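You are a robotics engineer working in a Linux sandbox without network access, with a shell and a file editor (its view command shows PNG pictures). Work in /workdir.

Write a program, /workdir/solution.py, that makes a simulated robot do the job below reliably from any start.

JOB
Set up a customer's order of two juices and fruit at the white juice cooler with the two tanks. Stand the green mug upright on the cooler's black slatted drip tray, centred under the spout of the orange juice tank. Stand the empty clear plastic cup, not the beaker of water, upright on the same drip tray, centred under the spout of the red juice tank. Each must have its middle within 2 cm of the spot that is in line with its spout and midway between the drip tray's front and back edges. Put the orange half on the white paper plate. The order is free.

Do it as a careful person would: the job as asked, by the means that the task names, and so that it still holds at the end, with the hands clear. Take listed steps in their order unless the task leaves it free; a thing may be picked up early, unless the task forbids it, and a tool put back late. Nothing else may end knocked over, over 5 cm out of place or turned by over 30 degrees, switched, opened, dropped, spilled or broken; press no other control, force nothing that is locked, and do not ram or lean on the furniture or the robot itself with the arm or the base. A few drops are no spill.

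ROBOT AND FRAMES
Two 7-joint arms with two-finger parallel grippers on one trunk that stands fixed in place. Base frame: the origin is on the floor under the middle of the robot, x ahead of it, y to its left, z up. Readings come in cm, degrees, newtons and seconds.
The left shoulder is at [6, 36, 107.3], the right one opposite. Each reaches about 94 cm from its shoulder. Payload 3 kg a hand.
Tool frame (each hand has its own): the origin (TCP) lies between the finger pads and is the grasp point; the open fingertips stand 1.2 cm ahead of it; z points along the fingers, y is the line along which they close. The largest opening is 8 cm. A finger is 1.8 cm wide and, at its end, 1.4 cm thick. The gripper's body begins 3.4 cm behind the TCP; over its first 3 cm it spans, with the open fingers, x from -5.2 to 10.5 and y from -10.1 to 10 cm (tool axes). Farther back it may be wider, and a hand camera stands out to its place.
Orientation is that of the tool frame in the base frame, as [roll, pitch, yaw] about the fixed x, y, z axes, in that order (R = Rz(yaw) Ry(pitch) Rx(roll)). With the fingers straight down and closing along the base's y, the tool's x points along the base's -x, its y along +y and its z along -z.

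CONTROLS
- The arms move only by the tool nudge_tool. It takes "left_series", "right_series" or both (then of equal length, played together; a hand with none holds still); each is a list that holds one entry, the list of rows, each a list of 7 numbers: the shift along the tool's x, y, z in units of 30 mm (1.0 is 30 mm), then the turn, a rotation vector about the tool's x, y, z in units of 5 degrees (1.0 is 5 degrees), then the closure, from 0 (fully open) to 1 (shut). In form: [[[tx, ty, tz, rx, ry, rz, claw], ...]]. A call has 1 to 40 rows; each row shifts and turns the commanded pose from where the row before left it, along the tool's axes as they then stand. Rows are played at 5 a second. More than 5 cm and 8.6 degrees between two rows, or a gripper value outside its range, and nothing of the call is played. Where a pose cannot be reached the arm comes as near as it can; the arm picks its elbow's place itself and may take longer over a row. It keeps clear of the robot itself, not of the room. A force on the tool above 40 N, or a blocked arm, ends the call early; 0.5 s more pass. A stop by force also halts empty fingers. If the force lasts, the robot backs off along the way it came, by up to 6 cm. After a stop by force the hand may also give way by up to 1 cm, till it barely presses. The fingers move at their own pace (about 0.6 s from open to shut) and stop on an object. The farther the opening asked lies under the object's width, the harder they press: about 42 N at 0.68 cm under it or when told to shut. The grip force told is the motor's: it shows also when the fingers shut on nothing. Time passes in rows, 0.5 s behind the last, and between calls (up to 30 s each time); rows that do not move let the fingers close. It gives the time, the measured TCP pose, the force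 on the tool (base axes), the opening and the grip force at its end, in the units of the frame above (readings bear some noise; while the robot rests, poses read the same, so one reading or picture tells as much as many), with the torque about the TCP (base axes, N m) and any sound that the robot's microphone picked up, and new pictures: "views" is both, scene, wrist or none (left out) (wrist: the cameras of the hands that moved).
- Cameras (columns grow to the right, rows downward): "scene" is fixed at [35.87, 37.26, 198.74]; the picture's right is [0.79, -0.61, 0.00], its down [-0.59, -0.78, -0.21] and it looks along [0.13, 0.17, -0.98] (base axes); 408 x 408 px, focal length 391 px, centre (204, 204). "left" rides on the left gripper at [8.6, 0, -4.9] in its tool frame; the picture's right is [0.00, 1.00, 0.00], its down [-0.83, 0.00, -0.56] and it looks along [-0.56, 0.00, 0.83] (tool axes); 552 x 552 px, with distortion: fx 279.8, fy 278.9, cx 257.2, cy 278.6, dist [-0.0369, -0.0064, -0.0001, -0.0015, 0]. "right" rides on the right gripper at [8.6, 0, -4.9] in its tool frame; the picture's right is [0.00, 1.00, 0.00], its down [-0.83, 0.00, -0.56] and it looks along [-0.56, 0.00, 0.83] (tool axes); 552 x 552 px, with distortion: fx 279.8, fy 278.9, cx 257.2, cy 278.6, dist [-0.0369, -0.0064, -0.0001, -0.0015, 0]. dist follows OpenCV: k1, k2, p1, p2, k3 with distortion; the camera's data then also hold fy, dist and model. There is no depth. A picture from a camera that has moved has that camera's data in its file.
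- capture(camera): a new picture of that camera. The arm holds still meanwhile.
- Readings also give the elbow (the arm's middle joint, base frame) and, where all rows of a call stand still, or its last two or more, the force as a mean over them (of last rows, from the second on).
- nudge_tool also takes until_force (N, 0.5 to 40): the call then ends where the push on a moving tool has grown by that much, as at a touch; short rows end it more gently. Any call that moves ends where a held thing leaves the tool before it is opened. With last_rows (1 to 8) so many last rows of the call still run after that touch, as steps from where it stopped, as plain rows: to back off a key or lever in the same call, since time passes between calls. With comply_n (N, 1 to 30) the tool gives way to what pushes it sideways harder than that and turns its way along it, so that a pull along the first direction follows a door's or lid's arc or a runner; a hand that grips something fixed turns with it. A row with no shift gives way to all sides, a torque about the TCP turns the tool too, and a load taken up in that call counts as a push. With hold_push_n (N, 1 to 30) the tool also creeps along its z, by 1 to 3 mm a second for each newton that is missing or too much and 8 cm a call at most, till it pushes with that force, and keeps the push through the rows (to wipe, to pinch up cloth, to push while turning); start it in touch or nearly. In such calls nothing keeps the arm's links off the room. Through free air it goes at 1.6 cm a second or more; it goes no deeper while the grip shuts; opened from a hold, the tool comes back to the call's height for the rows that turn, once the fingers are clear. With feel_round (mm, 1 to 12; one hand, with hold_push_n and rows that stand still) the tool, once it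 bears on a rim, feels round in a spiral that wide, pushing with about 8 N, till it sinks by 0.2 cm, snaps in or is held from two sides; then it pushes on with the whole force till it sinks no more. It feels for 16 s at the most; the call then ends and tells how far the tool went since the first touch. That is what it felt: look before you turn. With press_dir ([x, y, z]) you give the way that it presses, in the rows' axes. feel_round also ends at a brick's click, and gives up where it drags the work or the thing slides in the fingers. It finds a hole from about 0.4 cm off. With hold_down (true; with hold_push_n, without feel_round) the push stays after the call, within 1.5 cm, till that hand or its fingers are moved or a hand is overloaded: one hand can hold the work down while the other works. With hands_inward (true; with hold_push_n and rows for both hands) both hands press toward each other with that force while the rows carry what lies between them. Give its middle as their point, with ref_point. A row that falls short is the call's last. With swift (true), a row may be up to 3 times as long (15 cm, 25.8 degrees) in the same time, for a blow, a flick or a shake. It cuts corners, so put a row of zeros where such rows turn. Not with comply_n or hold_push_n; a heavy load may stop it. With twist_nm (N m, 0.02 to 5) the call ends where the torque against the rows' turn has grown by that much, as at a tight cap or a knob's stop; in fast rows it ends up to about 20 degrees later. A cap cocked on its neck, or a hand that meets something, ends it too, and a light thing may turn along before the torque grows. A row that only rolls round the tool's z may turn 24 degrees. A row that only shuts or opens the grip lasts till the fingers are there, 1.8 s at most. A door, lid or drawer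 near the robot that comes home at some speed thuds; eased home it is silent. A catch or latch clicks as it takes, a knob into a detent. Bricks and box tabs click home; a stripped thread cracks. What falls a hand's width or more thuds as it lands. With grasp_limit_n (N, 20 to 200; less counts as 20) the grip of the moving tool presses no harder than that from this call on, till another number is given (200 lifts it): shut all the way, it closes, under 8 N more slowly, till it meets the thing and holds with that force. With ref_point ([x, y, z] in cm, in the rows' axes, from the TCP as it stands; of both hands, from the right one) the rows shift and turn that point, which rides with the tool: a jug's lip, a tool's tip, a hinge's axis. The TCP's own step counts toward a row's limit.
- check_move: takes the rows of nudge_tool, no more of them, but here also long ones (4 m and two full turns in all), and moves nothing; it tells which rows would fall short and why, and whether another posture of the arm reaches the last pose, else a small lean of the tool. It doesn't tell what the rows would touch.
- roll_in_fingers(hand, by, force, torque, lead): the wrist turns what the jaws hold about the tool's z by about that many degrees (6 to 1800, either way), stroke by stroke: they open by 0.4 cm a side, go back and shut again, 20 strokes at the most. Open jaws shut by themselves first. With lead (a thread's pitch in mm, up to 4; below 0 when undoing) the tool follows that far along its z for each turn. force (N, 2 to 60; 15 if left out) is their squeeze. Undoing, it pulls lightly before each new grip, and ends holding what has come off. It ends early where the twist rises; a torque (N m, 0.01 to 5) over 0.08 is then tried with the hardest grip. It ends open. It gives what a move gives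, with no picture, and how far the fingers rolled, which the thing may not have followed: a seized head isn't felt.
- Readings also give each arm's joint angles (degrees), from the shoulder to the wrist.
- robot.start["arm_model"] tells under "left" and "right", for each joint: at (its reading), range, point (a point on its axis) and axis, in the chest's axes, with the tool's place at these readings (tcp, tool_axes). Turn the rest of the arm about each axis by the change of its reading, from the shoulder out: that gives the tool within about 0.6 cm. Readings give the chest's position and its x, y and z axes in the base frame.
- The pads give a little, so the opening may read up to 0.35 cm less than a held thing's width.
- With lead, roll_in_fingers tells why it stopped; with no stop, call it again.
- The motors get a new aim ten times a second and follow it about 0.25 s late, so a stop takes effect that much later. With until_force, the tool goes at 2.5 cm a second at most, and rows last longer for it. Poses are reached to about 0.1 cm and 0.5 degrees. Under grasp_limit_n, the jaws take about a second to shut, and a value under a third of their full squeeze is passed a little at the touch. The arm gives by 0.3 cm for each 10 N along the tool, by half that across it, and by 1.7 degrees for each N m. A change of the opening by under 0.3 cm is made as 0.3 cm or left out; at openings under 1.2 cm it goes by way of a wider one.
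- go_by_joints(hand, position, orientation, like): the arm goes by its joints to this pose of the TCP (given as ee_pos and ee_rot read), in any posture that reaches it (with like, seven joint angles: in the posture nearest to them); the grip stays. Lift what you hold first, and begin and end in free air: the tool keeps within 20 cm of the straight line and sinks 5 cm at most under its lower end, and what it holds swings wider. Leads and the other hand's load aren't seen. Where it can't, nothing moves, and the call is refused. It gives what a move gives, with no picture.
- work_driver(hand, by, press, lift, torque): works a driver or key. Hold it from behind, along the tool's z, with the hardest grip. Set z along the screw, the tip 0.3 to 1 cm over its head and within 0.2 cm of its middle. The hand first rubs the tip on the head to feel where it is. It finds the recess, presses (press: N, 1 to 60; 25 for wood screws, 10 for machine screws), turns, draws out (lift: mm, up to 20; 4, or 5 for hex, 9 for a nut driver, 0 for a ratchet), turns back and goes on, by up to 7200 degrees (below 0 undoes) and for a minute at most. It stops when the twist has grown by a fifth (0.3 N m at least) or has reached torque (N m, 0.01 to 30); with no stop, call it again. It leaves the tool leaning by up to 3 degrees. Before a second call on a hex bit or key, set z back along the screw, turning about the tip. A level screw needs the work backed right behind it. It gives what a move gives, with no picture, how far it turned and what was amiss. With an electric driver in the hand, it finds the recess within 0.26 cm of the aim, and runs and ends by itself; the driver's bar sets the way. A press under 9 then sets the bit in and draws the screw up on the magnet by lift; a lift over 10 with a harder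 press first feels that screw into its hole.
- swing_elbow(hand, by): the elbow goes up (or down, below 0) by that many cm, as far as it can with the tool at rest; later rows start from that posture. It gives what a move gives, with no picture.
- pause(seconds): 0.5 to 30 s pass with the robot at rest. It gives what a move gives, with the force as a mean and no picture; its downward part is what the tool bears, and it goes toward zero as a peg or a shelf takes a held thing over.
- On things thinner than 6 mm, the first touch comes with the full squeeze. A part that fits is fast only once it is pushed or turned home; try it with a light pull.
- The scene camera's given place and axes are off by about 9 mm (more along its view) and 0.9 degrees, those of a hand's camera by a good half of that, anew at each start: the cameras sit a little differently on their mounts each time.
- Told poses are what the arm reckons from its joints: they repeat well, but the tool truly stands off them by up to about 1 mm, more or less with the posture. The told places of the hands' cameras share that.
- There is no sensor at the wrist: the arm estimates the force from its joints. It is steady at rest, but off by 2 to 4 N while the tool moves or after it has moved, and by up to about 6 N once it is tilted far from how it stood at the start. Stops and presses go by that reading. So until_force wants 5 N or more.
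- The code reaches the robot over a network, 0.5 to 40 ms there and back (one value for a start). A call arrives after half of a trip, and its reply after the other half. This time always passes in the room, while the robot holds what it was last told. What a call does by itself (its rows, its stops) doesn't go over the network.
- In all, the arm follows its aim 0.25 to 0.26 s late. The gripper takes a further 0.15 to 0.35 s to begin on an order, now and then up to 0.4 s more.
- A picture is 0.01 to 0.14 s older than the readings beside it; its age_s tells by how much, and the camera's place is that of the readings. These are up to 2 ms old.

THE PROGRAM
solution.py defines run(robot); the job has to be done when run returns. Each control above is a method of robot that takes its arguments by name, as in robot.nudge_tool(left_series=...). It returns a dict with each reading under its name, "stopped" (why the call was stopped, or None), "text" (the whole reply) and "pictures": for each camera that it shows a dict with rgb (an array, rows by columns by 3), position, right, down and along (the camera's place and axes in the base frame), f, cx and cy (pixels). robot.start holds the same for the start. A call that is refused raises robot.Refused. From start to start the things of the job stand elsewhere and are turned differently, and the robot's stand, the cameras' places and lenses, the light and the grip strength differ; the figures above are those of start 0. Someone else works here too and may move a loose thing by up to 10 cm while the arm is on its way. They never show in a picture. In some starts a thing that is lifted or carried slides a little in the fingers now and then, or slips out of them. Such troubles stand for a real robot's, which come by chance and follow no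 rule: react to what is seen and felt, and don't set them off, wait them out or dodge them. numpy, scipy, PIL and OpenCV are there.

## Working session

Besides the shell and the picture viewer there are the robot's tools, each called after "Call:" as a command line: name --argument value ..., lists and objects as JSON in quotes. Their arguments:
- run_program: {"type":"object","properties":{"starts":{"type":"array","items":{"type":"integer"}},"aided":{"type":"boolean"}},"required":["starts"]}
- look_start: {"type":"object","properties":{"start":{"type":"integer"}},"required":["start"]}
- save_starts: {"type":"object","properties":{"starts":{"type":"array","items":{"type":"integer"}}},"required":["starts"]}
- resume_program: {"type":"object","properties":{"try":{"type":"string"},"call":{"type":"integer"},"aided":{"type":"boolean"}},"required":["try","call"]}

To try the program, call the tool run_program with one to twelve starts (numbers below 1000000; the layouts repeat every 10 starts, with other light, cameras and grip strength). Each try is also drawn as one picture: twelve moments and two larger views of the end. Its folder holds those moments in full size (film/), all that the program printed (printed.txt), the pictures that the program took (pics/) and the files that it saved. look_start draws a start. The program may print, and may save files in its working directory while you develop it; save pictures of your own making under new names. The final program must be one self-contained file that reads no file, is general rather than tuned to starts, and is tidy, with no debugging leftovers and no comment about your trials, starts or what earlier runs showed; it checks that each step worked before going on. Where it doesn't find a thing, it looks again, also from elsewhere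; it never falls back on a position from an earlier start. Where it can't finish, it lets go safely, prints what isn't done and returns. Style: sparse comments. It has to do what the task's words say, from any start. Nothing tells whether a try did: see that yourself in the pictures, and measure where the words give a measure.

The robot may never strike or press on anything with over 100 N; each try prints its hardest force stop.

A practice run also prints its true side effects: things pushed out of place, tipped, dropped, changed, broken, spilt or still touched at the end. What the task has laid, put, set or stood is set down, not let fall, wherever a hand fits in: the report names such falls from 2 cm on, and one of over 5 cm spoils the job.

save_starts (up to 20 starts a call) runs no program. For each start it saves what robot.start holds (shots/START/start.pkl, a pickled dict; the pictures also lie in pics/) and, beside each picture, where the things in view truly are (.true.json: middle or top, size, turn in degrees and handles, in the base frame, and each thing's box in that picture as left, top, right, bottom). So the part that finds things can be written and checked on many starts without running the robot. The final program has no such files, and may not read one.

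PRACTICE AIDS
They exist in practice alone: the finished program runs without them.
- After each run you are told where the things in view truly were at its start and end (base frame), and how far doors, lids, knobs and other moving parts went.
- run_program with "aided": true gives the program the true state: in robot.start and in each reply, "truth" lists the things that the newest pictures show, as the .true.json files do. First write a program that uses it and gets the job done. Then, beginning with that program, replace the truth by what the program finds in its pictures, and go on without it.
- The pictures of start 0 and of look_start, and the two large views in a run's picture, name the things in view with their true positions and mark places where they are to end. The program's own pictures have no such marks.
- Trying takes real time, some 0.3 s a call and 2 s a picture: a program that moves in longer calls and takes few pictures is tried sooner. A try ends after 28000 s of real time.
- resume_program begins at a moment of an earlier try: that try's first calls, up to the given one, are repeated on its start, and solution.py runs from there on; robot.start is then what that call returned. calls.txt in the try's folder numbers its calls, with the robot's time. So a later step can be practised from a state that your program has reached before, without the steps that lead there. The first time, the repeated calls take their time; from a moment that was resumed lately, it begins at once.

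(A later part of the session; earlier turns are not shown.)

```bash
cd /workdir && cat src/b_eyes.py
```

```text
# ---------------------------------------------------------------- pictures

def blurred(image, sigma):
    return cv2.GaussianBlur(image, (0, 0), sigma)


def sample(layer, pixels):
    flat = np.resize(pixels.astype(np.float32).reshape(-1, 2), (pixels.size // 2048 + 1, 1024, 2))
    values = cv2.remap(layer, flat, None, cv2.INTER_LINEAR, borderMode=cv2.BORDER_REPLICATE)
    return values.reshape(-1, *layer.shape[2:])[:pixels.size // 2].reshape(*pixels.shape[:-1], *layer.shape[2:])


def normals_of(line):
    """Unit vectors across a run of pixels."""
    along = np.gradient(line, axis=-2)
    return along[..., ::-1] * (1, -1) / (np.linalg.norm(along, axis=-1, keepdims=True) + 1e-9)


def polish(score, guess, scales):
    """Climbs to the nearest maximum of `score`."""
    simplex = np.vstack([guess, guess + np.diag(scales)])
    best = optimize.minimize(lambda values: -score(values), guess, method="Nelder-Mead",
                             options=dict(initial_simplex=simplex, xatol=0.01, fatol=1e-4))
    return best.x, -best.fun


class View:
    """A picture with its camera's lens and its pose in the given frame."""

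    def __init__(self, picture, frame):
        self.rgb = picture["rgb"].astype(np.float32)
        self.shade = np.log(self.rgb.mean(axis=2) + 8)
        axes = np.column_stack([picture[key] for key in ("right", "down", "along")])
        self.camera = frame.relative(Pose(np.array(picture["position"]), axes))
        self.focus = np.array([picture["f"], picture.get("fy", picture["f"])])
        self.centre = np.array([picture["cx"], picture["cy"]])
        self.lens = picture.get("dist", np.zeros(5))
        self.free = np.zeros(self.shade.shape, np.float32)
        self.free[3:-3, 3:-3] = 1

    def image_of(self, local):
        k1, k2, p1, p2, k3 = self.lens
        depth = np.maximum(local[..., 2], 0.01)
        x, y = np.clip(local[..., 0] / depth, -9, 9), np.clip(local[..., 1] / depth, -9, 9)
        square = np.minimum(x * x + y * y, 2.5)
        radial = 1 + square * (k1 + square * (k2 + square * k3))
        bent = np.stack([x * radial + 2 * p1 * x * y + p2 * (square + 2 * x * x),
                         y * radial + 2 * p2 * x * y + p1 * (square + 2 * y * y)], axis=-1)
        return bent * self.focus + self.centre

    def pixels(self, points):
        return self.image_of(self.camera.into(points))

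    def sees(self, points):
        return sample(self.free, self.pixels(points)) > 0.5

    def grain(self):
        """How the edges and lines run at each pixel, as a doubled angle; faint ones count nearly in full."""
        dy, dx = np.gradient(blurred(self.shade, 0.85))
        noise = np.percentile(dx * dx + dy * dy, 35)
        tensor = blurred(np.dstack([dx * dx - dy * dy, 2 * dx * dy, dx * dx + dy * dy]), 1.4)
        return tensor[..., :2] / (tensor[..., 2:] + noise) * self.free[..., None]

    def tints(self):
        cast = np.median((self.rgb + 8) / np.exp(self.shade)[..., None], axis=(0, 1))
        red, green, blue = np.moveaxis(blurred(self.rgb, 0.8) / cast, 2, 0)
        orange = np.minimum((red - blue) / (red + 10) - 0.4, (red - green) / (red + 10) - 0.15)
        return {"mug": np.clip(((green - np.maximum(red, blue)) / (green + 10) - 0.12) / 0.15, 0, 1),
                "orange": np.clip(orange / 0.15, 0, 1), "water": np.log((blue + 8) / (red + 8))}

    def follows(self, line):
        """How well the picture's edges follow each run of points."""
        at = self.pixels(line)
        x, y = np.moveaxis(normals_of(at), -1, 0)
        grain = sample(self.grain, at)
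        return (grain[..., 0] * (x * x - y * y) + grain[..., 1] * 2 * x * y).mean(axis=-1)

    def shows(self, layer, points):
        return sample(layer * self.free, self.pixels(points)).mean(axis=-1)

    def beside(self, points, margin):
        """0 where these points' hull shows, and `margin` pixels round it; else 1."""
        outline = cv2.convexHull(self.pixels(points).reshape(-1, 2).round().astype(np.int32))
        return cv2.polylines(cv2.fillConvexPoly(np.ones_like(self.free), outline, 0), [outline], True, 0, 2 * margin + 1)

    def mask_hand(self, pose, opening):
        for part in [*finger_parts(opening), box_points((-3, -5.5, -3.4), (2.9, 5.5, -3.0))]:
            self.free *= self.beside(pose.out(part), 4)


def camera_fix(view, pose, opening):
    """How a hand's camera really sits on its mount, from where the dark finger pads show, and how well that fits."""
    inner, outer = opening / 2 + 0.35, opening / 2 + 1.02
    corners = np.array([(0.96, inner, 0.85), (0.96, outer, 0.85), (0.96, outer, -0.61),
                        (-0.96, outer, -0.61), (-0.96, inner, -0.61)])
    pad = np.vstack([np.linspace(a, b, count + 2)[1:-1] for a, b, count in zip(corners, corners[1:], (4, 10, 10, 4))])
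    pads = view.camera.into(pose.out(np.stack([pad, pad[::-1] * (1, -1, 1)])))
    across = normals_of(view.image_of(pads))

    def contrast(shade, local, reach):
        at = view.image_of(local)
        step = sample(shade, at + reach * across) - sample(shade, at - reach * across)
        return np.tanh(step / 0.8).mean(axis=-1)

    shifts = lattice(*[np.arange(-1.8, 1.81, 0.15)] * 3).reshape(-1, 1, 1, 3)
    rough = contrast(blurred(view.shade, 2), pads - shifts, 4.0).min(axis=-1)
    shade = blurred(view.shade, 1)
    values, fit = polish(lambda v: contrast(shade, Pose(v[:3], about_z(v[3])).into(pads), 1.5).mean(),
                         np.r_[shifts[rough.argmax()].ravel(), 0.0], (0.08, 0.08, 0.08, 0.4))
    return Pose(values[:3], about_z(values[3])), fit


# ---------------------------------------------------------------- finding the cooler

def find_tray(views):
    """The cooler's frame, roughly, from the slats of its drip tray; None if they don't show."""
    cell = 0.25
    plane = lattice(np.arange(15, 125, cell), np.arange(-100, 100, cell), [TRAY_Z])[:, :, 0]
    ripples = []
    for view in views:
        shade = sample(view.shade, view.pixels(plane))
        ripples.append(np.clip(shade - blurred(shade, 2), -0.15, 0.15) * view.sees(plane))
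    window = lattice(*[np.arange(-24.0, 25)] * 2, [0])[:, :, 0]
    best = (0.3, None)
    for heading in np.arange(-85.0, 86, 5):
        phase = (2 * np.pi / SLAT_PITCH * plane @ toward(heading + 90)).astype(np.float32)
        wave = np.dstack([np.cos(phase), np.sin(phase)])
        strength = np.max([np.linalg.norm(blurred(ripple[..., None] * wave, 5)[::4, ::4], axis=2) for ripple in ripples], 0)
        beyond = (np.abs(window @ about_z(heading))[..., :2] - TRAY_HALF).max(axis=2)
        inside, around = beyond < -0.7, (beyond > 0.7) & (beyond < 4)
        fit = cv2.filter2D(np.tanh(strength / 0.03), -1, inside / inside.sum() - around / around.sum())
        if fit.max() > best[0]:
            best = fit.max(), Pose(plane[::4, ::4].reshape(-1, 3)[fit.argmax()] * (1, 1, 0), about_z(heading))
    return best[1]


def cooler_edges(spread):
    """Pairs of points on the dark and the light side of the tray's and the paddles' edges."""
    back, side = TRAY_HALF
    edges = [((back, -16, TRAY_Z), (back, 16, TRAY_Z), (0.4, 0, 0)), ((-back, -16, TRAY_Z), (-back, 16, TRAY_Z), (0.3, 0, 0))]
    for sign in (1, -1):
        y = sign * spread
        edges += [((-4, sign * side, TRAY_Z), (4, sign * side, TRAY_Z), (0, sign * 0.35, 0)),
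                  ((PADDLE_X, y - 0.7, PADDLE_Z), (PADDLE_X, y + 0.7, PADDLE_Z), (0, 0, -0.4))]
        edges += [((PADDLE_X, y + 1.1 * way, PADDLE_Z + 0.5), (PADDLE_X, y + 1.1 * way, PADDLE_Z + 3), (0, 0.4 * way, 0))
                  for way in (1, -1)]
    return np.array([[np.linspace(a, b, 8) + way * np.array(lighter) for a, b, lighter in edges] for way in (-1, 1)])


def fit_cooler(view):
    """From a view of its front: the cooler's frame and the y of each juice's spout, or None."""
    def contrast(shade, points):
        values = sample(shade, view.pixels(points))
        return np.tanh((values[..., 1, :, :] - values[..., 0, :, :]) / 0.5).mean(axis=(-1, -2))

    def frame(values):
        return Pose(np.array([values[0], values[1], 0.0]), about_z(values[2]))

    shade, shifts = blurred(view.shade, 1), lattice(*[np.arange(-6, 6.1, 0.3)] * 2, [0]).reshape(-1, 1, 1, 1, 3)
    fits = []
    for turn in np.arange(-7.5, 7.6, 1.5):
        rough = contrast(shade, cooler_edges(SPOUT_SPREAD) @ about_z(turn).T + shifts)
        fits.append(polish(lambda v: contrast(shade, frame(v).out(cooler_edges(v[3]))),
                           np.r_[shifts[rough.argmax()].ravel()[:2], turn, SPOUT_SPREAD], (0.15, 0.15, 0.7, 0.15)))
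    values, fit = max(fits, key=lambda found: found[1])
    site, yellowness = frame(values), {}
    for y in (values[3], -values[3]):
        tank = site.out(box_points((1, y - 5, 110.5), (1, y + 5, 114)))
        if fit < 0.65 or not view.sees(tank).any():
            return None
        red, green, blue = np.median(sample(view.rgb, view.pixels(tank[view.sees(tank)])), axis=0)
        yellowness[y] = (green - blue) / (red + 1)
    if max(yellowness.values()) - min(yellowness.values()) < 0.08:
        return None
    return site, dict(zip(("red", "orange"), sorted(yellowness, key=yellowness.get)))


# ---------------------------------------------------------------- finding the things

def arc(feet, radius, height, middle, half, count):
    angles = np.asarray(middle)[..., None] + half * (np.arange(count) * 2 + 1 - count) / count
    return feet[:, None] + radius * toward(angles) + height * UP


def wall_outline(view, feet, low, high, height):
    """The two side lines of an upright cone, and the bearing and half the width of the wall that shows."""
    eye = view.camera.p - feet
    facing = bearing(eye.T)
    half = np.degrees(np.arccos(np.minimum((low + (high - low) * eye[:, 2] / height) / np.hypot(*eye[:, :2].T), 1)))
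    part = np.linspace(0.15, 0.9, 6)[:, None]
    sides = [feet[:, None] + (low + (high - low) * part) * toward(facing + way * half)[:, None] + height * part * UP
             for way in (1, -1)]
    return sides, facing, half


def vessel_fit(view, feet, low, high, height):
    sides, facing, half = wall_outline(view, feet, low, high, height)
    return 0.7 * view.follows(arc(feet, high, height, 0.0, 180, 28)) + 0.15 * sum(map(view.follows, sides))


def cup_fit(view, feet):
    """A faint rim and sides. From low down the base tells more than the rim; on the tray the cup lightens the slots."""
    _, height, ring = KINDS["cup"]
    edges = vessel_fit(view, feet, CUP_BASE, ring, height)
    sides, facing, half = wall_outline(view, feet, CUP_BASE, ring, height)
    if feet[0, 2] < TRAY_Z - 1:
        if view.camera.p[2] > COUNTER_Z + height + 15:
            return edges
        return 0.5 * edges + 0.1 * sum(map(view.follows, sides)) + 0.3 * view.follows(arc(feet, CUP_BASE, 0.0, facing, 75, 10))
    pitch = int(SLAT_PITCH * view.focus[0] / np.linalg.norm(feet.mean(axis=0) - view.camera.p)) | 1
    slots = cv2.morphologyEx(blurred(view.shade, 0.7), cv2.MORPH_OPEN, np.ones((pitch, pitch)))

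    def lightness(out):
        line = np.hstack([arc(feet, CUP_BASE + out, 0.0, facing, 75, 8),
                          arc(feet, CUP_BASE + 0.2 + out, 2.0, facing, 2 * half[:, None], 2)])
        return sample(slots, view.pixels(line))

    return 0.6 * edges + 0.55 * np.tanh((lightness(-0.5) - lightness(0.5)) / 0.4).mean(axis=-1)


def beaker_fit(view, feet):
    """A taller clear vessel with a water surface that is bluer than what is round it."""
    _, height, ring = KINDS["beaker"]
    facing, blue = bearing((view.camera.p - feet).T), view.tints["water"]
    wall = np.hstack([arc(feet, CUP_BASE, z, facing, 60, 4) for z in (3.0, 5.5)])
    surface, around = (view.shows(blue, arc(feet, radius, WATER_LEVEL, 0.0, 180, 8)) for radius in (2.4, 5.0))
    water = np.tanh((surface - np.maximum(view.shows(blue, wall), around)) / 0.04)
    return (0.5 * vessel_fit(view, feet, CUP_BASE, ring, height) + 0.25 * view.follows(arc(feet, 3.3, WATER_LEVEL, 0.0, 180, 20))
            + 0.2 * view.follows(arc(feet, CUP_BASE, 0.0, facing, 75, 8)) + 0.25 * water)


def mug_fit(view, feet):
    """A rim over a green wall, with no green inside it."""
    radius, height, _ = KINDS["mug"]
    facing, green = bearing((view.camera.p - feet).T), view.tints["mug"]
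    wall = np.hstack([arc(feet, radius, z, facing, 60, 5) for z in (3.0, 7.5)])
    colour = view.shows(green, wall) - view.shows(green, arc(feet, 2.6, height, 0.0, 180, 8))
    return 0.5 * vessel_fit(view, feet, radius - 0.2, radius, height) + 0.5 * colour


def plate_fit(view, feet):
    """A rim that is lighter inside than outside, but for where the steel glares."""
    _, height, ring = KINDS["plate"]
    rim = arc(feet, ring, height, 0.0, 180, 32)
    seen = view.sees(rim)
    inside, outside = (sample(view.shade, view.pixels(arc(feet, ring + way, height, 0.0, 180, 32))) for way in (-0.6, 0.6))
    lighter = np.tanh((inside - outside) / 0.15)
    lighter = (np.maximum(lighter, -0.4 * lighter) * seen).mean(axis=-1)
    return (view.follows(rim) + lighter) / 2 / np.maximum(seen.mean(axis=-1), 0.45)


def dome_outline(view, feet, radius):
    sight = feet - view.camera.p
    span = np.linalg.norm(sight, axis=1)[:, None, None]
    sight = sight[:, None] / span
    level = np.cross(sight, UP)
    level /= np.linalg.norm(level, axis=-1, keepdims=True) + 1e-9
    around = toward(np.arange(0, 360, 18.0))
    ball = around[:, :1] * level + around[:, 1:2] * np.cross(level, sight)
    ball = ball * np.sqrt(np.maximum(1 - (radius / span) ** 2, 0)) - sight * radius / span
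    base = around[:, :1] * level + around[:, 1:2] * np.cross(UP, level)
    return feet[:, None] + radius * np.where(ball[..., 2:] > 0, ball, base)


def orange_fit(view, feet):
    """Orange inside a dome's outline and not around it."""
    shows = [view.shows(view.tints["orange"], dome_outline(view, feet, KINDS["orange"].radius * scale))
             for scale in (0.5, 0.85, 0.97, 1.05, 1.2)]
    return sum(shows[:3]) / 3 - sum(shows[3:]) / 2


FITS = {"plate": plate_fit, "orange": orange_fit, "mug": mug_fit, "beaker": beaker_fit, "cup": cup_fit}
FOUND = {"plate": 0.48, "orange": 0.35, "mug": 0.45, "beaker": 0.3, "cup": 0.45}
SURE = {"plate": 0.5, "orange": 0.55, "mug": 0.72, "cup": 0.5}
COUNTER_GRID = lattice(np.arange(COUNTER_EDGE, 54, 0.4), np.arange(21, 102, 0.4), [COUNTER_Z])[:, :, 0]
TRAY_GRID = lattice(np.arange(-5, 3, 0.4), np.arange(-18, 18, 0.4), [TRAY_Z])[:, :, 0]


def fit_map(view, name, feet, taken):
    """The fit at each of these feet that no other thing has taken, and the share of the thing that would show there."""
    flat, kind = feet.reshape(-1, 3), KINDS[name]
    share = view.sees(arc(flat, kind.radius, kind.height, 0.0, 180, 12)).mean(axis=1)
    share[share < 0.3] = 0
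    for other in taken:
        apart = np.linalg.norm((flat - other.foot)[:, :2], axis=1) - kind.radius - other.kind.radius
        if name == "beaker":
            share[apart < 0.5] = 0
        elif "plate" not in (name, other.name):
            share[apart < -1.5] = 0
    fit = np.zeros(len(flat))
    if share.any():
        fit[share > 0] = FITS[name](view, flat[share > 0])
    return fit.reshape(feet.shape[:-1]), share.reshape(feet.shape[:-1])


def agreed_map(views, name, feet, taken):
    """The fit over several views; the near ones count most."""
    total, weight = 0.0, 0.25
    for view in views:
        fit, share = fit_map(view, name, feet, taken)
        share = share * np.minimum(45 / np.linalg.norm(feet - view.camera.p, axis=-1), 1.2) ** 3
        total, weight = total + ndimage.maximum_filter(fit * share, 3), weight + ndimage.maximum_filter(share, 3)
    return blurred(total / weight, 0.6)


def search(views, name, taken, grids):
    """The thing wherever it stands on these grids of feet, or None."""
    best = (FOUND[name], None)
    for feet in grids:
        score = agreed_map(views, name, feet, taken)
        if name == "cup" and feet is COUNTER_GRID:
            score[ndimage.maximum_filter(agreed_map(views, "beaker", feet, taken), 9) > score - 0.1] = 0
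        if score.max() > best[0]:
            best = score.max(), feet.reshape(-1, 3)[score.argmax()]
    if best[1] is None:
        return None
    return Thing(name, best[1], handle_bearing(views, best[1]) if name == "mug" else None)


def pinpoint(view, thing, reach, taken):
    """The thing as one close view shows it, within `reach` of where it should be, or None."""
    name, offsets = thing.name, np.arange(-reach, reach + 0.01, 0.25)
    around = thing.foot + lattice(offsets, offsets, [0]).reshape(-1, 3)
    on_tray = (np.abs(around[:, :2]) < TRAY_HALF).all(axis=1)
    on_counter = (around[:, 0] > COUNTER_EDGE) & (around[:, 1] > TRAY_HALF[1] + 2)
    best = (SURE[name], None)
    for feet, z in ((around[on_tray], TRAY_Z), (around[on_counter], COUNTER_Z)):
        feet[:, 2] = z
        fit = fit_map(view, name, feet, taken)[0] if len(feet) else np.zeros(1)
        if fit.max() > best[0] - 0.15:
            place, top = polish(lambda xy: FITS[name](view, np.array([[*xy, z]]))[0], feet[fit.argmax(), :2], (0.1, 0.1))
            if top > best[0]:
                best = top, np.array([*place, z])
    if best[1] is None:
        return None
    return Thing(name, best[1], handle_bearing([view], best[1], thing.handle) if name == "mug" else None)


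def handle_bearing(views, foot, expected=None):
    """Where green shows beside the mug's body."""
    bearings = np.arange(-180.0, 180, 5)
    loop = foot + toward(bearings)[:, None] * HANDLE_LOOP[:, :1] + HANDLE_LOOP[:, 1:] * UP
    body = Thing("mug", foot).points()
    votes = sum(view.shows((view.tints["mug"] - 0.4) * view.beside(body, 3), loop) for view in views)
    votes = ndimage.gaussian_filter1d(votes, 1.0, mode="wrap")
    if expected is None:
        return bearings[votes.argmax()]
    return bearings[(votes - 0.004 * angle_between(bearings, expected)).argmax()] if votes.max() > 0.2 else expected


def bare_counter(view):
    """The pixels that show nothing but the steel top: smooth, of its hue and joined to its front strip."""
    top = box_points((COUNTER_EDGE + 1, 21, COUNTER_Z), (56, 112, COUNTER_Z), 3)
    top = top[view.sees(top)]
    if len(top) < 20:
        return np.zeros_like(view.free)
    at = view.pixels(top)
    dy, dx = np.gradient(blurred(view.shade, 1.3))
    slope = np.hypot(dx, dy)
    hue = np.log(blurred(view.rgb, 2) + 8)
    hue -= hue.mean(axis=2, keepdims=True)
    smooth = ((slope < 0.008 + 2 * np.median(sample(slope, at))) & (view.free > view.beside(top, 6))
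              & (np.linalg.norm(hue - np.median(sample(hue, at), axis=0), axis=2) < 0.12))
    smooth = ndimage.binary_opening(smooth, iterations=3)
    parts, _ = ndimage.label(smooth)
    column, row = at[top[:, 0] < max(top[:, 0].min() + 6, 14)].round().astype(int).T
    return ndimage.binary_dilation(np.isin(parts, parts[row, column]) & smooth, iterations=2).astype(np.float32)
```

```bash
cd /workdir && cat src/c_room.py
```

```text
# ---------------------------------------------------------------- what is in the way

def outside_by(beyond):
    return np.linalg.norm(np.maximum(beyond, 0), axis=-1) + np.minimum(beyond.max(axis=-1), 0)


def from_things(points, things):
    least = np.full(points.shape[:-1], np.inf)
    for foot, radius, height in (pillar for thing in things for pillar in thing.pillars()):
        away = points - foot
        beyond = np.stack([np.hypot(away[..., 0], away[..., 1]) - radius, away[..., 2] - height], axis=-1)
        least = np.minimum(least, outside_by(beyond))
    return least


class Room:
    """Distances to the cooler, to the known things and to whatever else stands on the counter."""

    CELL, BORDER = 1.5, 9
    VOXELS = lattice(np.arange(COUNTER_EDGE + 3, 63, CELL), np.arange(24, 116, CELL), np.arange(COUNTER_Z + 0.5, 106, CELL))

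    def __init__(self):
        self.spouts = {}
        self.things = {}
        self.glasses = []
        self.slack = 0.0
        self.empty, self.filled, self.hidden = np.zeros((3, *self.VOXELS.shape[:-1]), bool)
        self.gather_clutter()

    def others(self, name):
        return [thing for key, thing in self.things.items() if key != name]

    def carve(self, view):
        """Space is empty where the bare counter shows through it; known things hide what lies behind them."""
        plain = view.free.copy()
        for thing in self.things.values():
            plain *= view.beside(thing.points(), 5) if view.sees(thing.points()).any() else 1
        plain *= view.beside(box_points((*COOLER_BOXES[1][0][:2], COUNTER_Z), COOLER_BOXES[1][1], 10), 5)
        at = view.pixels(self.VOXELS)
        bare, shown = sample(bare_counter(view), at) > 0.5, sample(plain, at) > 0.5
        self.empty |= bare & shown
        self.filled |= shown
        self.hidden |= view.sees(self.VOXELS) & ~shown
        for thing in self.things.values():
            self.empty |= np.linalg.norm((self.VOXELS - thing.foot)[..., :2], axis=-1) < thing.kind.radius + 1.5
        self.gather_clutter()

    def note_glasses(self, views):
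        """The counter shows through clear vessels, so whatever looks like one is noted apart."""
        self.glasses = []
        for _ in range(6):
            glass = search(views, "beaker", [*self.things.values(), *self.glasses], [COUNTER_GRID[15:, 12:]])
            if not glass:
                break
            self.glasses.append(glass)

    def gather_clutter(self):
        unseen = ~self.hidden & (self.VOXELS[..., 2] < 102)
        standing = np.logical_and.accumulate(~self.empty & (self.filled | unseen), axis=2)
        standing = np.pad(standing, ((self.BORDER, self.BORDER), (self.BORDER, self.BORDER), (0, self.BORDER)))
        cells = np.where(standing, 0.5 - ndimage.distance_transform_edt(standing), ndimage.distance_transform_edt(~standing) - 0.5)
        self.clutter = self.CELL * cells

    def boxes(self):
        spouts = [np.add(box, (0, y, 0)) for y in self.spouts.values() for box in SPOUT_BOXES]
        return [*COOLER_BOXES, *UNSURVEYED_BOXES, *spouts]

    def distance(self, points, skip=()):
        cells = (points - self.VOXELS[0, 0, 0]) / self.CELL + (self.BORDER, self.BORDER, 0)
        least = ndimage.map_coordinates(self.clutter, np.moveaxis(cells, -1, 0), order=1, mode="nearest")
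        least = np.minimum(least, from_things(points, self.glasses)) + self.slack
        for low, high in self.boxes():
            least = np.minimum(least, outside_by(np.maximum(low - points, points - high)))
        return np.minimum(least, from_things(points, [thing for thing in self.things.values() if thing.name not in skip]))

    def over_counter(self, points):
        return np.hypot(np.maximum(COUNTER_EDGE - points[..., 0], 0), np.maximum(points[..., 2] - COUNTER_Z, 0))

    def ball_gaps(self, balls):
        return (np.minimum(self.distance(balls[..., :3]), self.over_counter(balls[..., :3])) - balls[..., 3]).min(axis=-1)

    def hand_gaps(self, poses, opening, skip=()):
        """The gap that the hand keeps at each pose."""
        body, wrist = placed(poses, HAND_POINTS), placed(poses, WRIST_BALLS[:, :3])
        return np.hstack([self.distance(placed(poses, np.vstack(finger_parts(opening))), skip),
                          self.distance(body, skip), self.over_counter(body),
                          np.minimum(self.distance(wrist, skip), self.over_counter(wrist)) - WRIST_BALLS[:, 3]]).min(axis=1)


def placed(poses, points):
    return np.array([pose.out(points) for pose in poses])


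def after_getaway(gaps):
    """The least of these gaps; getting away from a tight start doesn't count."""
    return gaps[np.argmax(np.append(np.diff(gaps) < -0.05, True)):].min()


# ---------------------------------------------------------------- moving

RESTS = ((32, 68, 118, 20), (15, 78, 118, 45), (38, 52, 120, 0), (0, 80, 122, 70))


class Arm:
    def __init__(self, job, hand):
        self.job, self.hand = job, hand
        self.side = 1 if hand == "left" else -1
        self.model = {key: np.array(value) for key, value in job.robot.start["arm_model"][hand].items()}
        self.chest = Pose(np.array(job.state["chest position"]), np.array(job.state["chest axes"]).T)
        self.claw = 0.0
        self.parked = False
        self.dice = np.random.default_rng(0)
        self.fix, self.fix_fit = Pose(np.zeros(3), np.eye(3)), 0.5

    def reading(self, name):
        return self.job.state[f"{self.hand}_{name}"]

    @property
    def other(self):
        return self.job.arms[1 - HANDS.index(self.hand)]

    @property
    def joints(self):
        return np.array(self.reading("joint angles"))

    @property
    def pose(self):
        axes = Rotation.from_euler("xyz", self.reading("ee_rot"), degrees=True).as_matrix()
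        return self.job.site.relative(Pose(np.array(self.reading("ee_pos")), axes))

    @property
    def shoulder(self):
        return self.job.site.into(self.chest.out(self.model["point"][0]))

    def view(self, picture=None):
        view = View(picture or self.job.robot.capture(camera=self.hand)["pictures"][self.hand], self.job.site)
        opening = self.reading("width")
        if opening > MAX_OPENING - 0.3:
            self.fix, self.fix_fit = max((self.fix, self.fix_fit), camera_fix(view, self.pose, opening), key=lambda f: f[1])
        view.camera = view.camera.then(self.fix)
        view.mask_hand(self.pose, opening)
        return view

    def ease(self, pose):
        """How far the arm is from being fully folded or fully stretched."""
        inward = self.shoulder - (pose.p - WRIST_BACK * pose.R[:, 2])
        along = inward @ pose.R[:, 2]
        span = np.hypot(along, np.sqrt(max(inward @ inward - along ** 2, 0)) - WRIST_OFFSET)
        return min(span - ARM_SPAN[0], ARM_SPAN[1] - span)

    def chain(self, joints):
        """The joints' points and axes and the tool's pose at these joint angles."""
        link, points, axes = self.job.site.relative(self.chest), [], []
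        for point, axis, angle in zip(self.model["point"], self.model["axis"], np.radians(joints - self.model["at"])):
            points.append(link.out(point))
            axes.append(link.R @ axis)
            turn = turned(axis * angle)
            link = link.then(Pose(point - turn @ point, turn))
        return np.array(points), np.array(axes), link.then(Pose(self.model["tcp"], self.model["tool_axes"].T))

    def leverage(self, joints):
        """The tool's pose, and how each joint shifts (in m) and turns it."""
        points, axes, tool = self.chain(joints)
        return tool, np.vstack([np.cross(axes, tool.p - points).T / 100, axes.T])

    def solve(self, joints, goal, rounds=8):
        """The joint angles for the goal that lie nearest to these, or None."""
        low, high = self.model["range"].T
        for _ in range(rounds):
            tool, effect = self.leverage(joints)
            miss = np.r_[(goal.p - tool.p) / 100, tool.R @ tool.turn_to(goal)]
            if np.linalg.norm(miss) < 0.004:
                break
            for _ in range(2):
                step = np.degrees(effect.T @ np.linalg.solve(effect @ effect.T + 1e-4 * np.eye(6), miss))
                effect = effect * ((joints + step > low) & (joints + step < high))
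            joints = np.clip(joints + np.clip(step, -20, 20), low, high)
        return joints if np.linalg.norm(miss) < 0.015 else None

    def postures(self, way, joints=None):
        """The joint angles along the way, as the arm moves them as little as it can, and whether it gets to the end."""
        found = [self.joints if joints is None else joints]
        for goal in self.pose.along(way, 2.5, 6):
            joints = self.solve(found[-1], goal)
            if joints is None:
                return found, False
            found.append(joints)
        return found, True

    def swings(self):
        """Other postures for the present pose, each with how much higher its elbow lies."""
        def rise(joints):
            return self.chain(joints)[0][3, 2] - self.chain(self.joints)[0][3, 2]

        for way in (1, -1):
            joints = self.joints
            for _ in range(6):
                idle = 12 * np.linalg.svd(self.leverage(joints)[1])[2][-1]
                idle *= np.sign(way * (rise(joints + idle) - rise(joints - idle)))
                swung = self.solve(np.clip(joints + idle, *self.model["range"].T), self.pose)
                if swung is None or way * (rise(swung) - rise(joints)) < 0.2:
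                    break
                joints = swung
                yield rise(joints), joints

    def balls(self, joints):
        """The forearm and then the hand as balls: x, y, z and radius."""
        points, axes, tool = self.chain(joints)
        back = axes[4] * np.sign(axes[4] @ (points[3] - points[5]))
        middles = np.vstack([points[5] + FOREARM_BALLS[:, :2] @ (-self.side * axes[5], back), tool.out(HAND_BALLS[:, :3])])
        return np.c_[middles, np.r_[FOREARM_BALLS[:, 2], HAND_BALLS[:, 3]]]

    def forearm_gap(self, postures):
        return after_getaway(self.job.room.ball_gaps(np.array([self.balls(joints)[:len(FOREARM_BALLS)] for joints in postures])))

    def room_along(self, way, joints=None):
        """The least gap that the forearm keeps on a way that the arm can follow."""
        postures, whole = self.postures(way, joints)
        return self.forearm_gap(postures) if whole else -np.inf

    def gap_to_other(self, postures):
        own, other = np.array([self.balls(joints) for joints in postures])[:, :, None], self.other.balls(self.other.joints)
        return after_getaway((np.linalg.norm(own[..., :3] - other[:, :3], axis=-1) - own[..., 3] - other[:, 3]).min(axis=(1, 2)))

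    def rows(self, poses):
        return [[*map(float, a.into(b.p) / 3), *map(float, np.degrees(a.turn_to(b)) / 5), self.claw]
                for a, b in zip([self.pose, *poses], poses)]

    def can_follow(self, way):
        postures, whole = self.postures(way)
        if not whole or self.gap_to_other(postures) < 5:
            return False
        try:
            reply = self.job.robot.check_move(**{f"{self.hand}_series": [self.rows(way)]})
        except self.job.robot.Refused:
            return False
        return "fall short" not in reply["text"]

    def play(self, rows, **options):
        self.parked = False
        for first in range(0, len(rows), 40):
            try:
                self.job.state = self.job.robot.nudge_tool(**{f"{self.hand}_series": [rows[first:first + 40]]}, **options)
            except self.job.robot.Refused as refusal:
                return str(refusal)
            if self.job.state["stopped"]:
                return self.job.state["stopped"]
        return None

    def move(self, way, step, **options):
        """Follows a short way and tells why it was stopped, if it was."""
        return self.play(self.rows(self.pose.along(way, step, 1.9 * step)), **options)

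    def travel(self, way, step, **options):
        """Follows a long way. The arm picks its own posture, so the less room the forearm has, the oftener that is checked."""
        poses = self.pose.along(way, step, 1.9 * step)
        while poses:
            if self.room_along(poses) < 3:
                self.make_room(poses)
            count = int(max(3 * self.forearm_gap(self.postures(poses)[0]), 5) / step)
            stretch, poses = poses[:count], poses[count:]
            if self.forearm_gap(self.postures(stretch)[0]) < 0.3:
                return "no room for the forearm"
            stopped = self.play(self.rows(stretch), **options)
            if stopped:
                return stopped
        return None

    def make_room(self, way):
        """Swings the elbow if that leaves the forearm more room on this way."""
        choices = [(min(self.room_along(way, joints), 6) - 0.03 * np.abs(joints - self.joints).max(), rise)
                   for rise, joints in self.swings() if self.forearm_gap([joints]) > 2 and self.gap_to_other([joints]) > 5]
        room, rise = max(choices, default=(-np.inf, 0))
        if room > self.room_along(way) + 0.5:
            with contextlib.suppress(self.job.robot.Refused):
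                self.job.state = self.job.robot.swing_elbow(hand=self.hand, by=float(rise))

    def arrived(self, pose, within=0.6):
        now = self.pose
        return np.linalg.norm(now.p - pose.p) < within and np.degrees(np.linalg.norm(now.turn_to(pose))) < 5 * within

    def go(self, way, step=4.0, within=0.6, **options):
        stopped = self.travel(way, step, **options)
        if not stopped and not self.arrived(way[-1], within / 2) and self.arrived(way[-1], 4.0):
            stopped = self.move(way[-1:], step / 2, **options)
        if stopped or not self.arrived(way[-1], within):
            raise Trouble(f"the {self.hand} hand did not get there ({stopped or 'out of reach'})")

    def set_opening(self, opening, **options):
        self.claw = 1 - opening / MAX_OPENING
        self.play([[0, 0, 0, 0, 0, 0, self.claw]] * 3, **options)

    def ways_to(self, goal):
        """Ways for the empty hand: direct, over the top, and round through the aisle."""
        start = self.pose
        high = max(start.p[2], goal.p[2])
        shapes = [[start, goal], [start, start.at(z=high), goal.at(z=high), goal]]
        for z, lane in itertools.product((high, max(high, 110) + 2), (None, -14.0, -22.0)):
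            first, last = (pose.at(x=lane and min(lane, pose.p[0]), z=z) for pose in (start, goal))
            shapes += [[start, first, last, goal], [start, start.at(z=z), first, last, goal.at(z=z), goal]]
        for shape in shapes:
            half = len(shape) // 2
            before, after = shape[half - 1], shape[half]
            middle = Pose((before.p + after.p) / 2, before.R @ turned(before.turn_to(after) / 2))
            yield [*shape[1:half], middle, *shape[half:]]
            if np.linalg.norm(before.turn_to(after)) > np.radians(100):
                yield [*shape[1:half], Pose(middle.p, middle.R @ about_z(180)), *shape[half:]]

    def clear_ways(self, goal, opening):
        """Those of the ways on which the hand keeps its distance."""
        start, room = self.pose, self.job.room
        needed = min(2.0, room.hand_gaps([start, goal], opening).min() - 0.3)
        clear = (way for way in self.ways_to(goal) if room.hand_gaps(start.along(way, 2.5, 10), opening).min() > needed)
        return itertools.islice(clear, 5)

    def route(self, goal):
        return next((way for way in self.clear_ways(goal, self.reading("width"))
                     if self.room_along(way) > 1.5 and self.can_follow(way)), None)

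    def roomy(self, postures):
        """Whether the arm keeps well away from everything, with the hand above the counter and ahead of the trunk."""
        balls = np.array([self.balls(joints) for joints in postures])
        middles, radii = balls[:, len(FOREARM_BALLS):, :3], HAND_BALLS[:, 3]
        from_shoulder = middles - self.shoulder
        from_shoulder[..., 2] = np.maximum(from_shoulder[..., 2], 0)
        gaps = [np.linalg.norm(from_shoulder, axis=-1) - radii - SHOULDER_RADIUS,
                middles[..., 2] - radii - COUNTER_Z, self.job.site.out(middles)[..., 0] + 15]
        gaps = [self.job.room.ball_gaps(balls), *(gap.min(axis=1) for gap in gaps)]
        return min(*map(after_getaway, gaps), self.gap_to_other(postures)) > 5

    def unwind(self, goal):
        """Goes by its joints to an easy posture at the goal, in a roundabout way where the straight one has no room."""
        easy = self.solve(EASY_POSTURE, goal, 40)
        if easy is None or self.arrived(goal, 3.0) and np.abs(easy - self.joints).max() < 25:
            return
        for spread in np.linspace(0, 80, 200):
            bend = np.clip((self.joints + easy) / 2 + self.dice.normal(0, spread, 7), *0.95 * self.model["range"].T)
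            postures = np.vstack([np.linspace(self.joints, bend, 16), np.linspace(bend, easy, 16)[1:]])
            if self.roomy(postures):
                break
        else:
            return
        with contextlib.suppress(self.job.robot.Refused):
            for joints in [easy] if self.arrived(goal, 3.0) and not spread else postures[5::5]:
                pose = self.job.site.then(self.chain(joints)[2])
                self.job.state = self.job.robot.go_by_joints(
                    hand=self.hand, position=pose.p.tolist(), like=joints.tolist(),
                    orientation=Rotation.from_matrix(pose.R).as_euler("xyz", degrees=True).tolist())
                if self.job.state["stopped"] or np.abs(self.joints - joints).max() > 15:
                    break

    def park(self):
        """Draws back to the robot's side."""
        rests = [self.job.site.relative(Pose(np.array([x, self.side * y, z]), attitude(self.side * heading, 0)))
                 for x, y, z, heading in RESTS]
        rests = [rest for rest in rests if self.job.room.hand_gaps([rest], MAX_OPENING)[0] > 8]
        for _ in range(4):
            if self.parked or not rests:
                return
            way = next(filter(None, map(self.route, rests)), None)
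            if way:
                self.travel(way, 4.0)
            else:
                self.back_away()
            rest = way[-1] if way else rests[0]
            self.unwind(rest)
            self.parked = self.arrived(rest, 3.0)

    def back_away(self):
        """Takes the hand a little way out from whatever it is near."""
        goals = [self.pose.moved((x, y, z)) for x in (-9, -5, 0) for y in (0, -7, 7) for z in (3, 8)]
        gaps = self.job.room.hand_gaps([*goals, self.pose], self.reading("width"))
        goals = [goal for gap, goal in zip(gaps, goals) if gaps[-1] < 8 and gap > gaps[-1] + 2]
        way = next(filter(None, map(self.route, goals)), None)
        if way:
            self.travel(way, 4.0)
```

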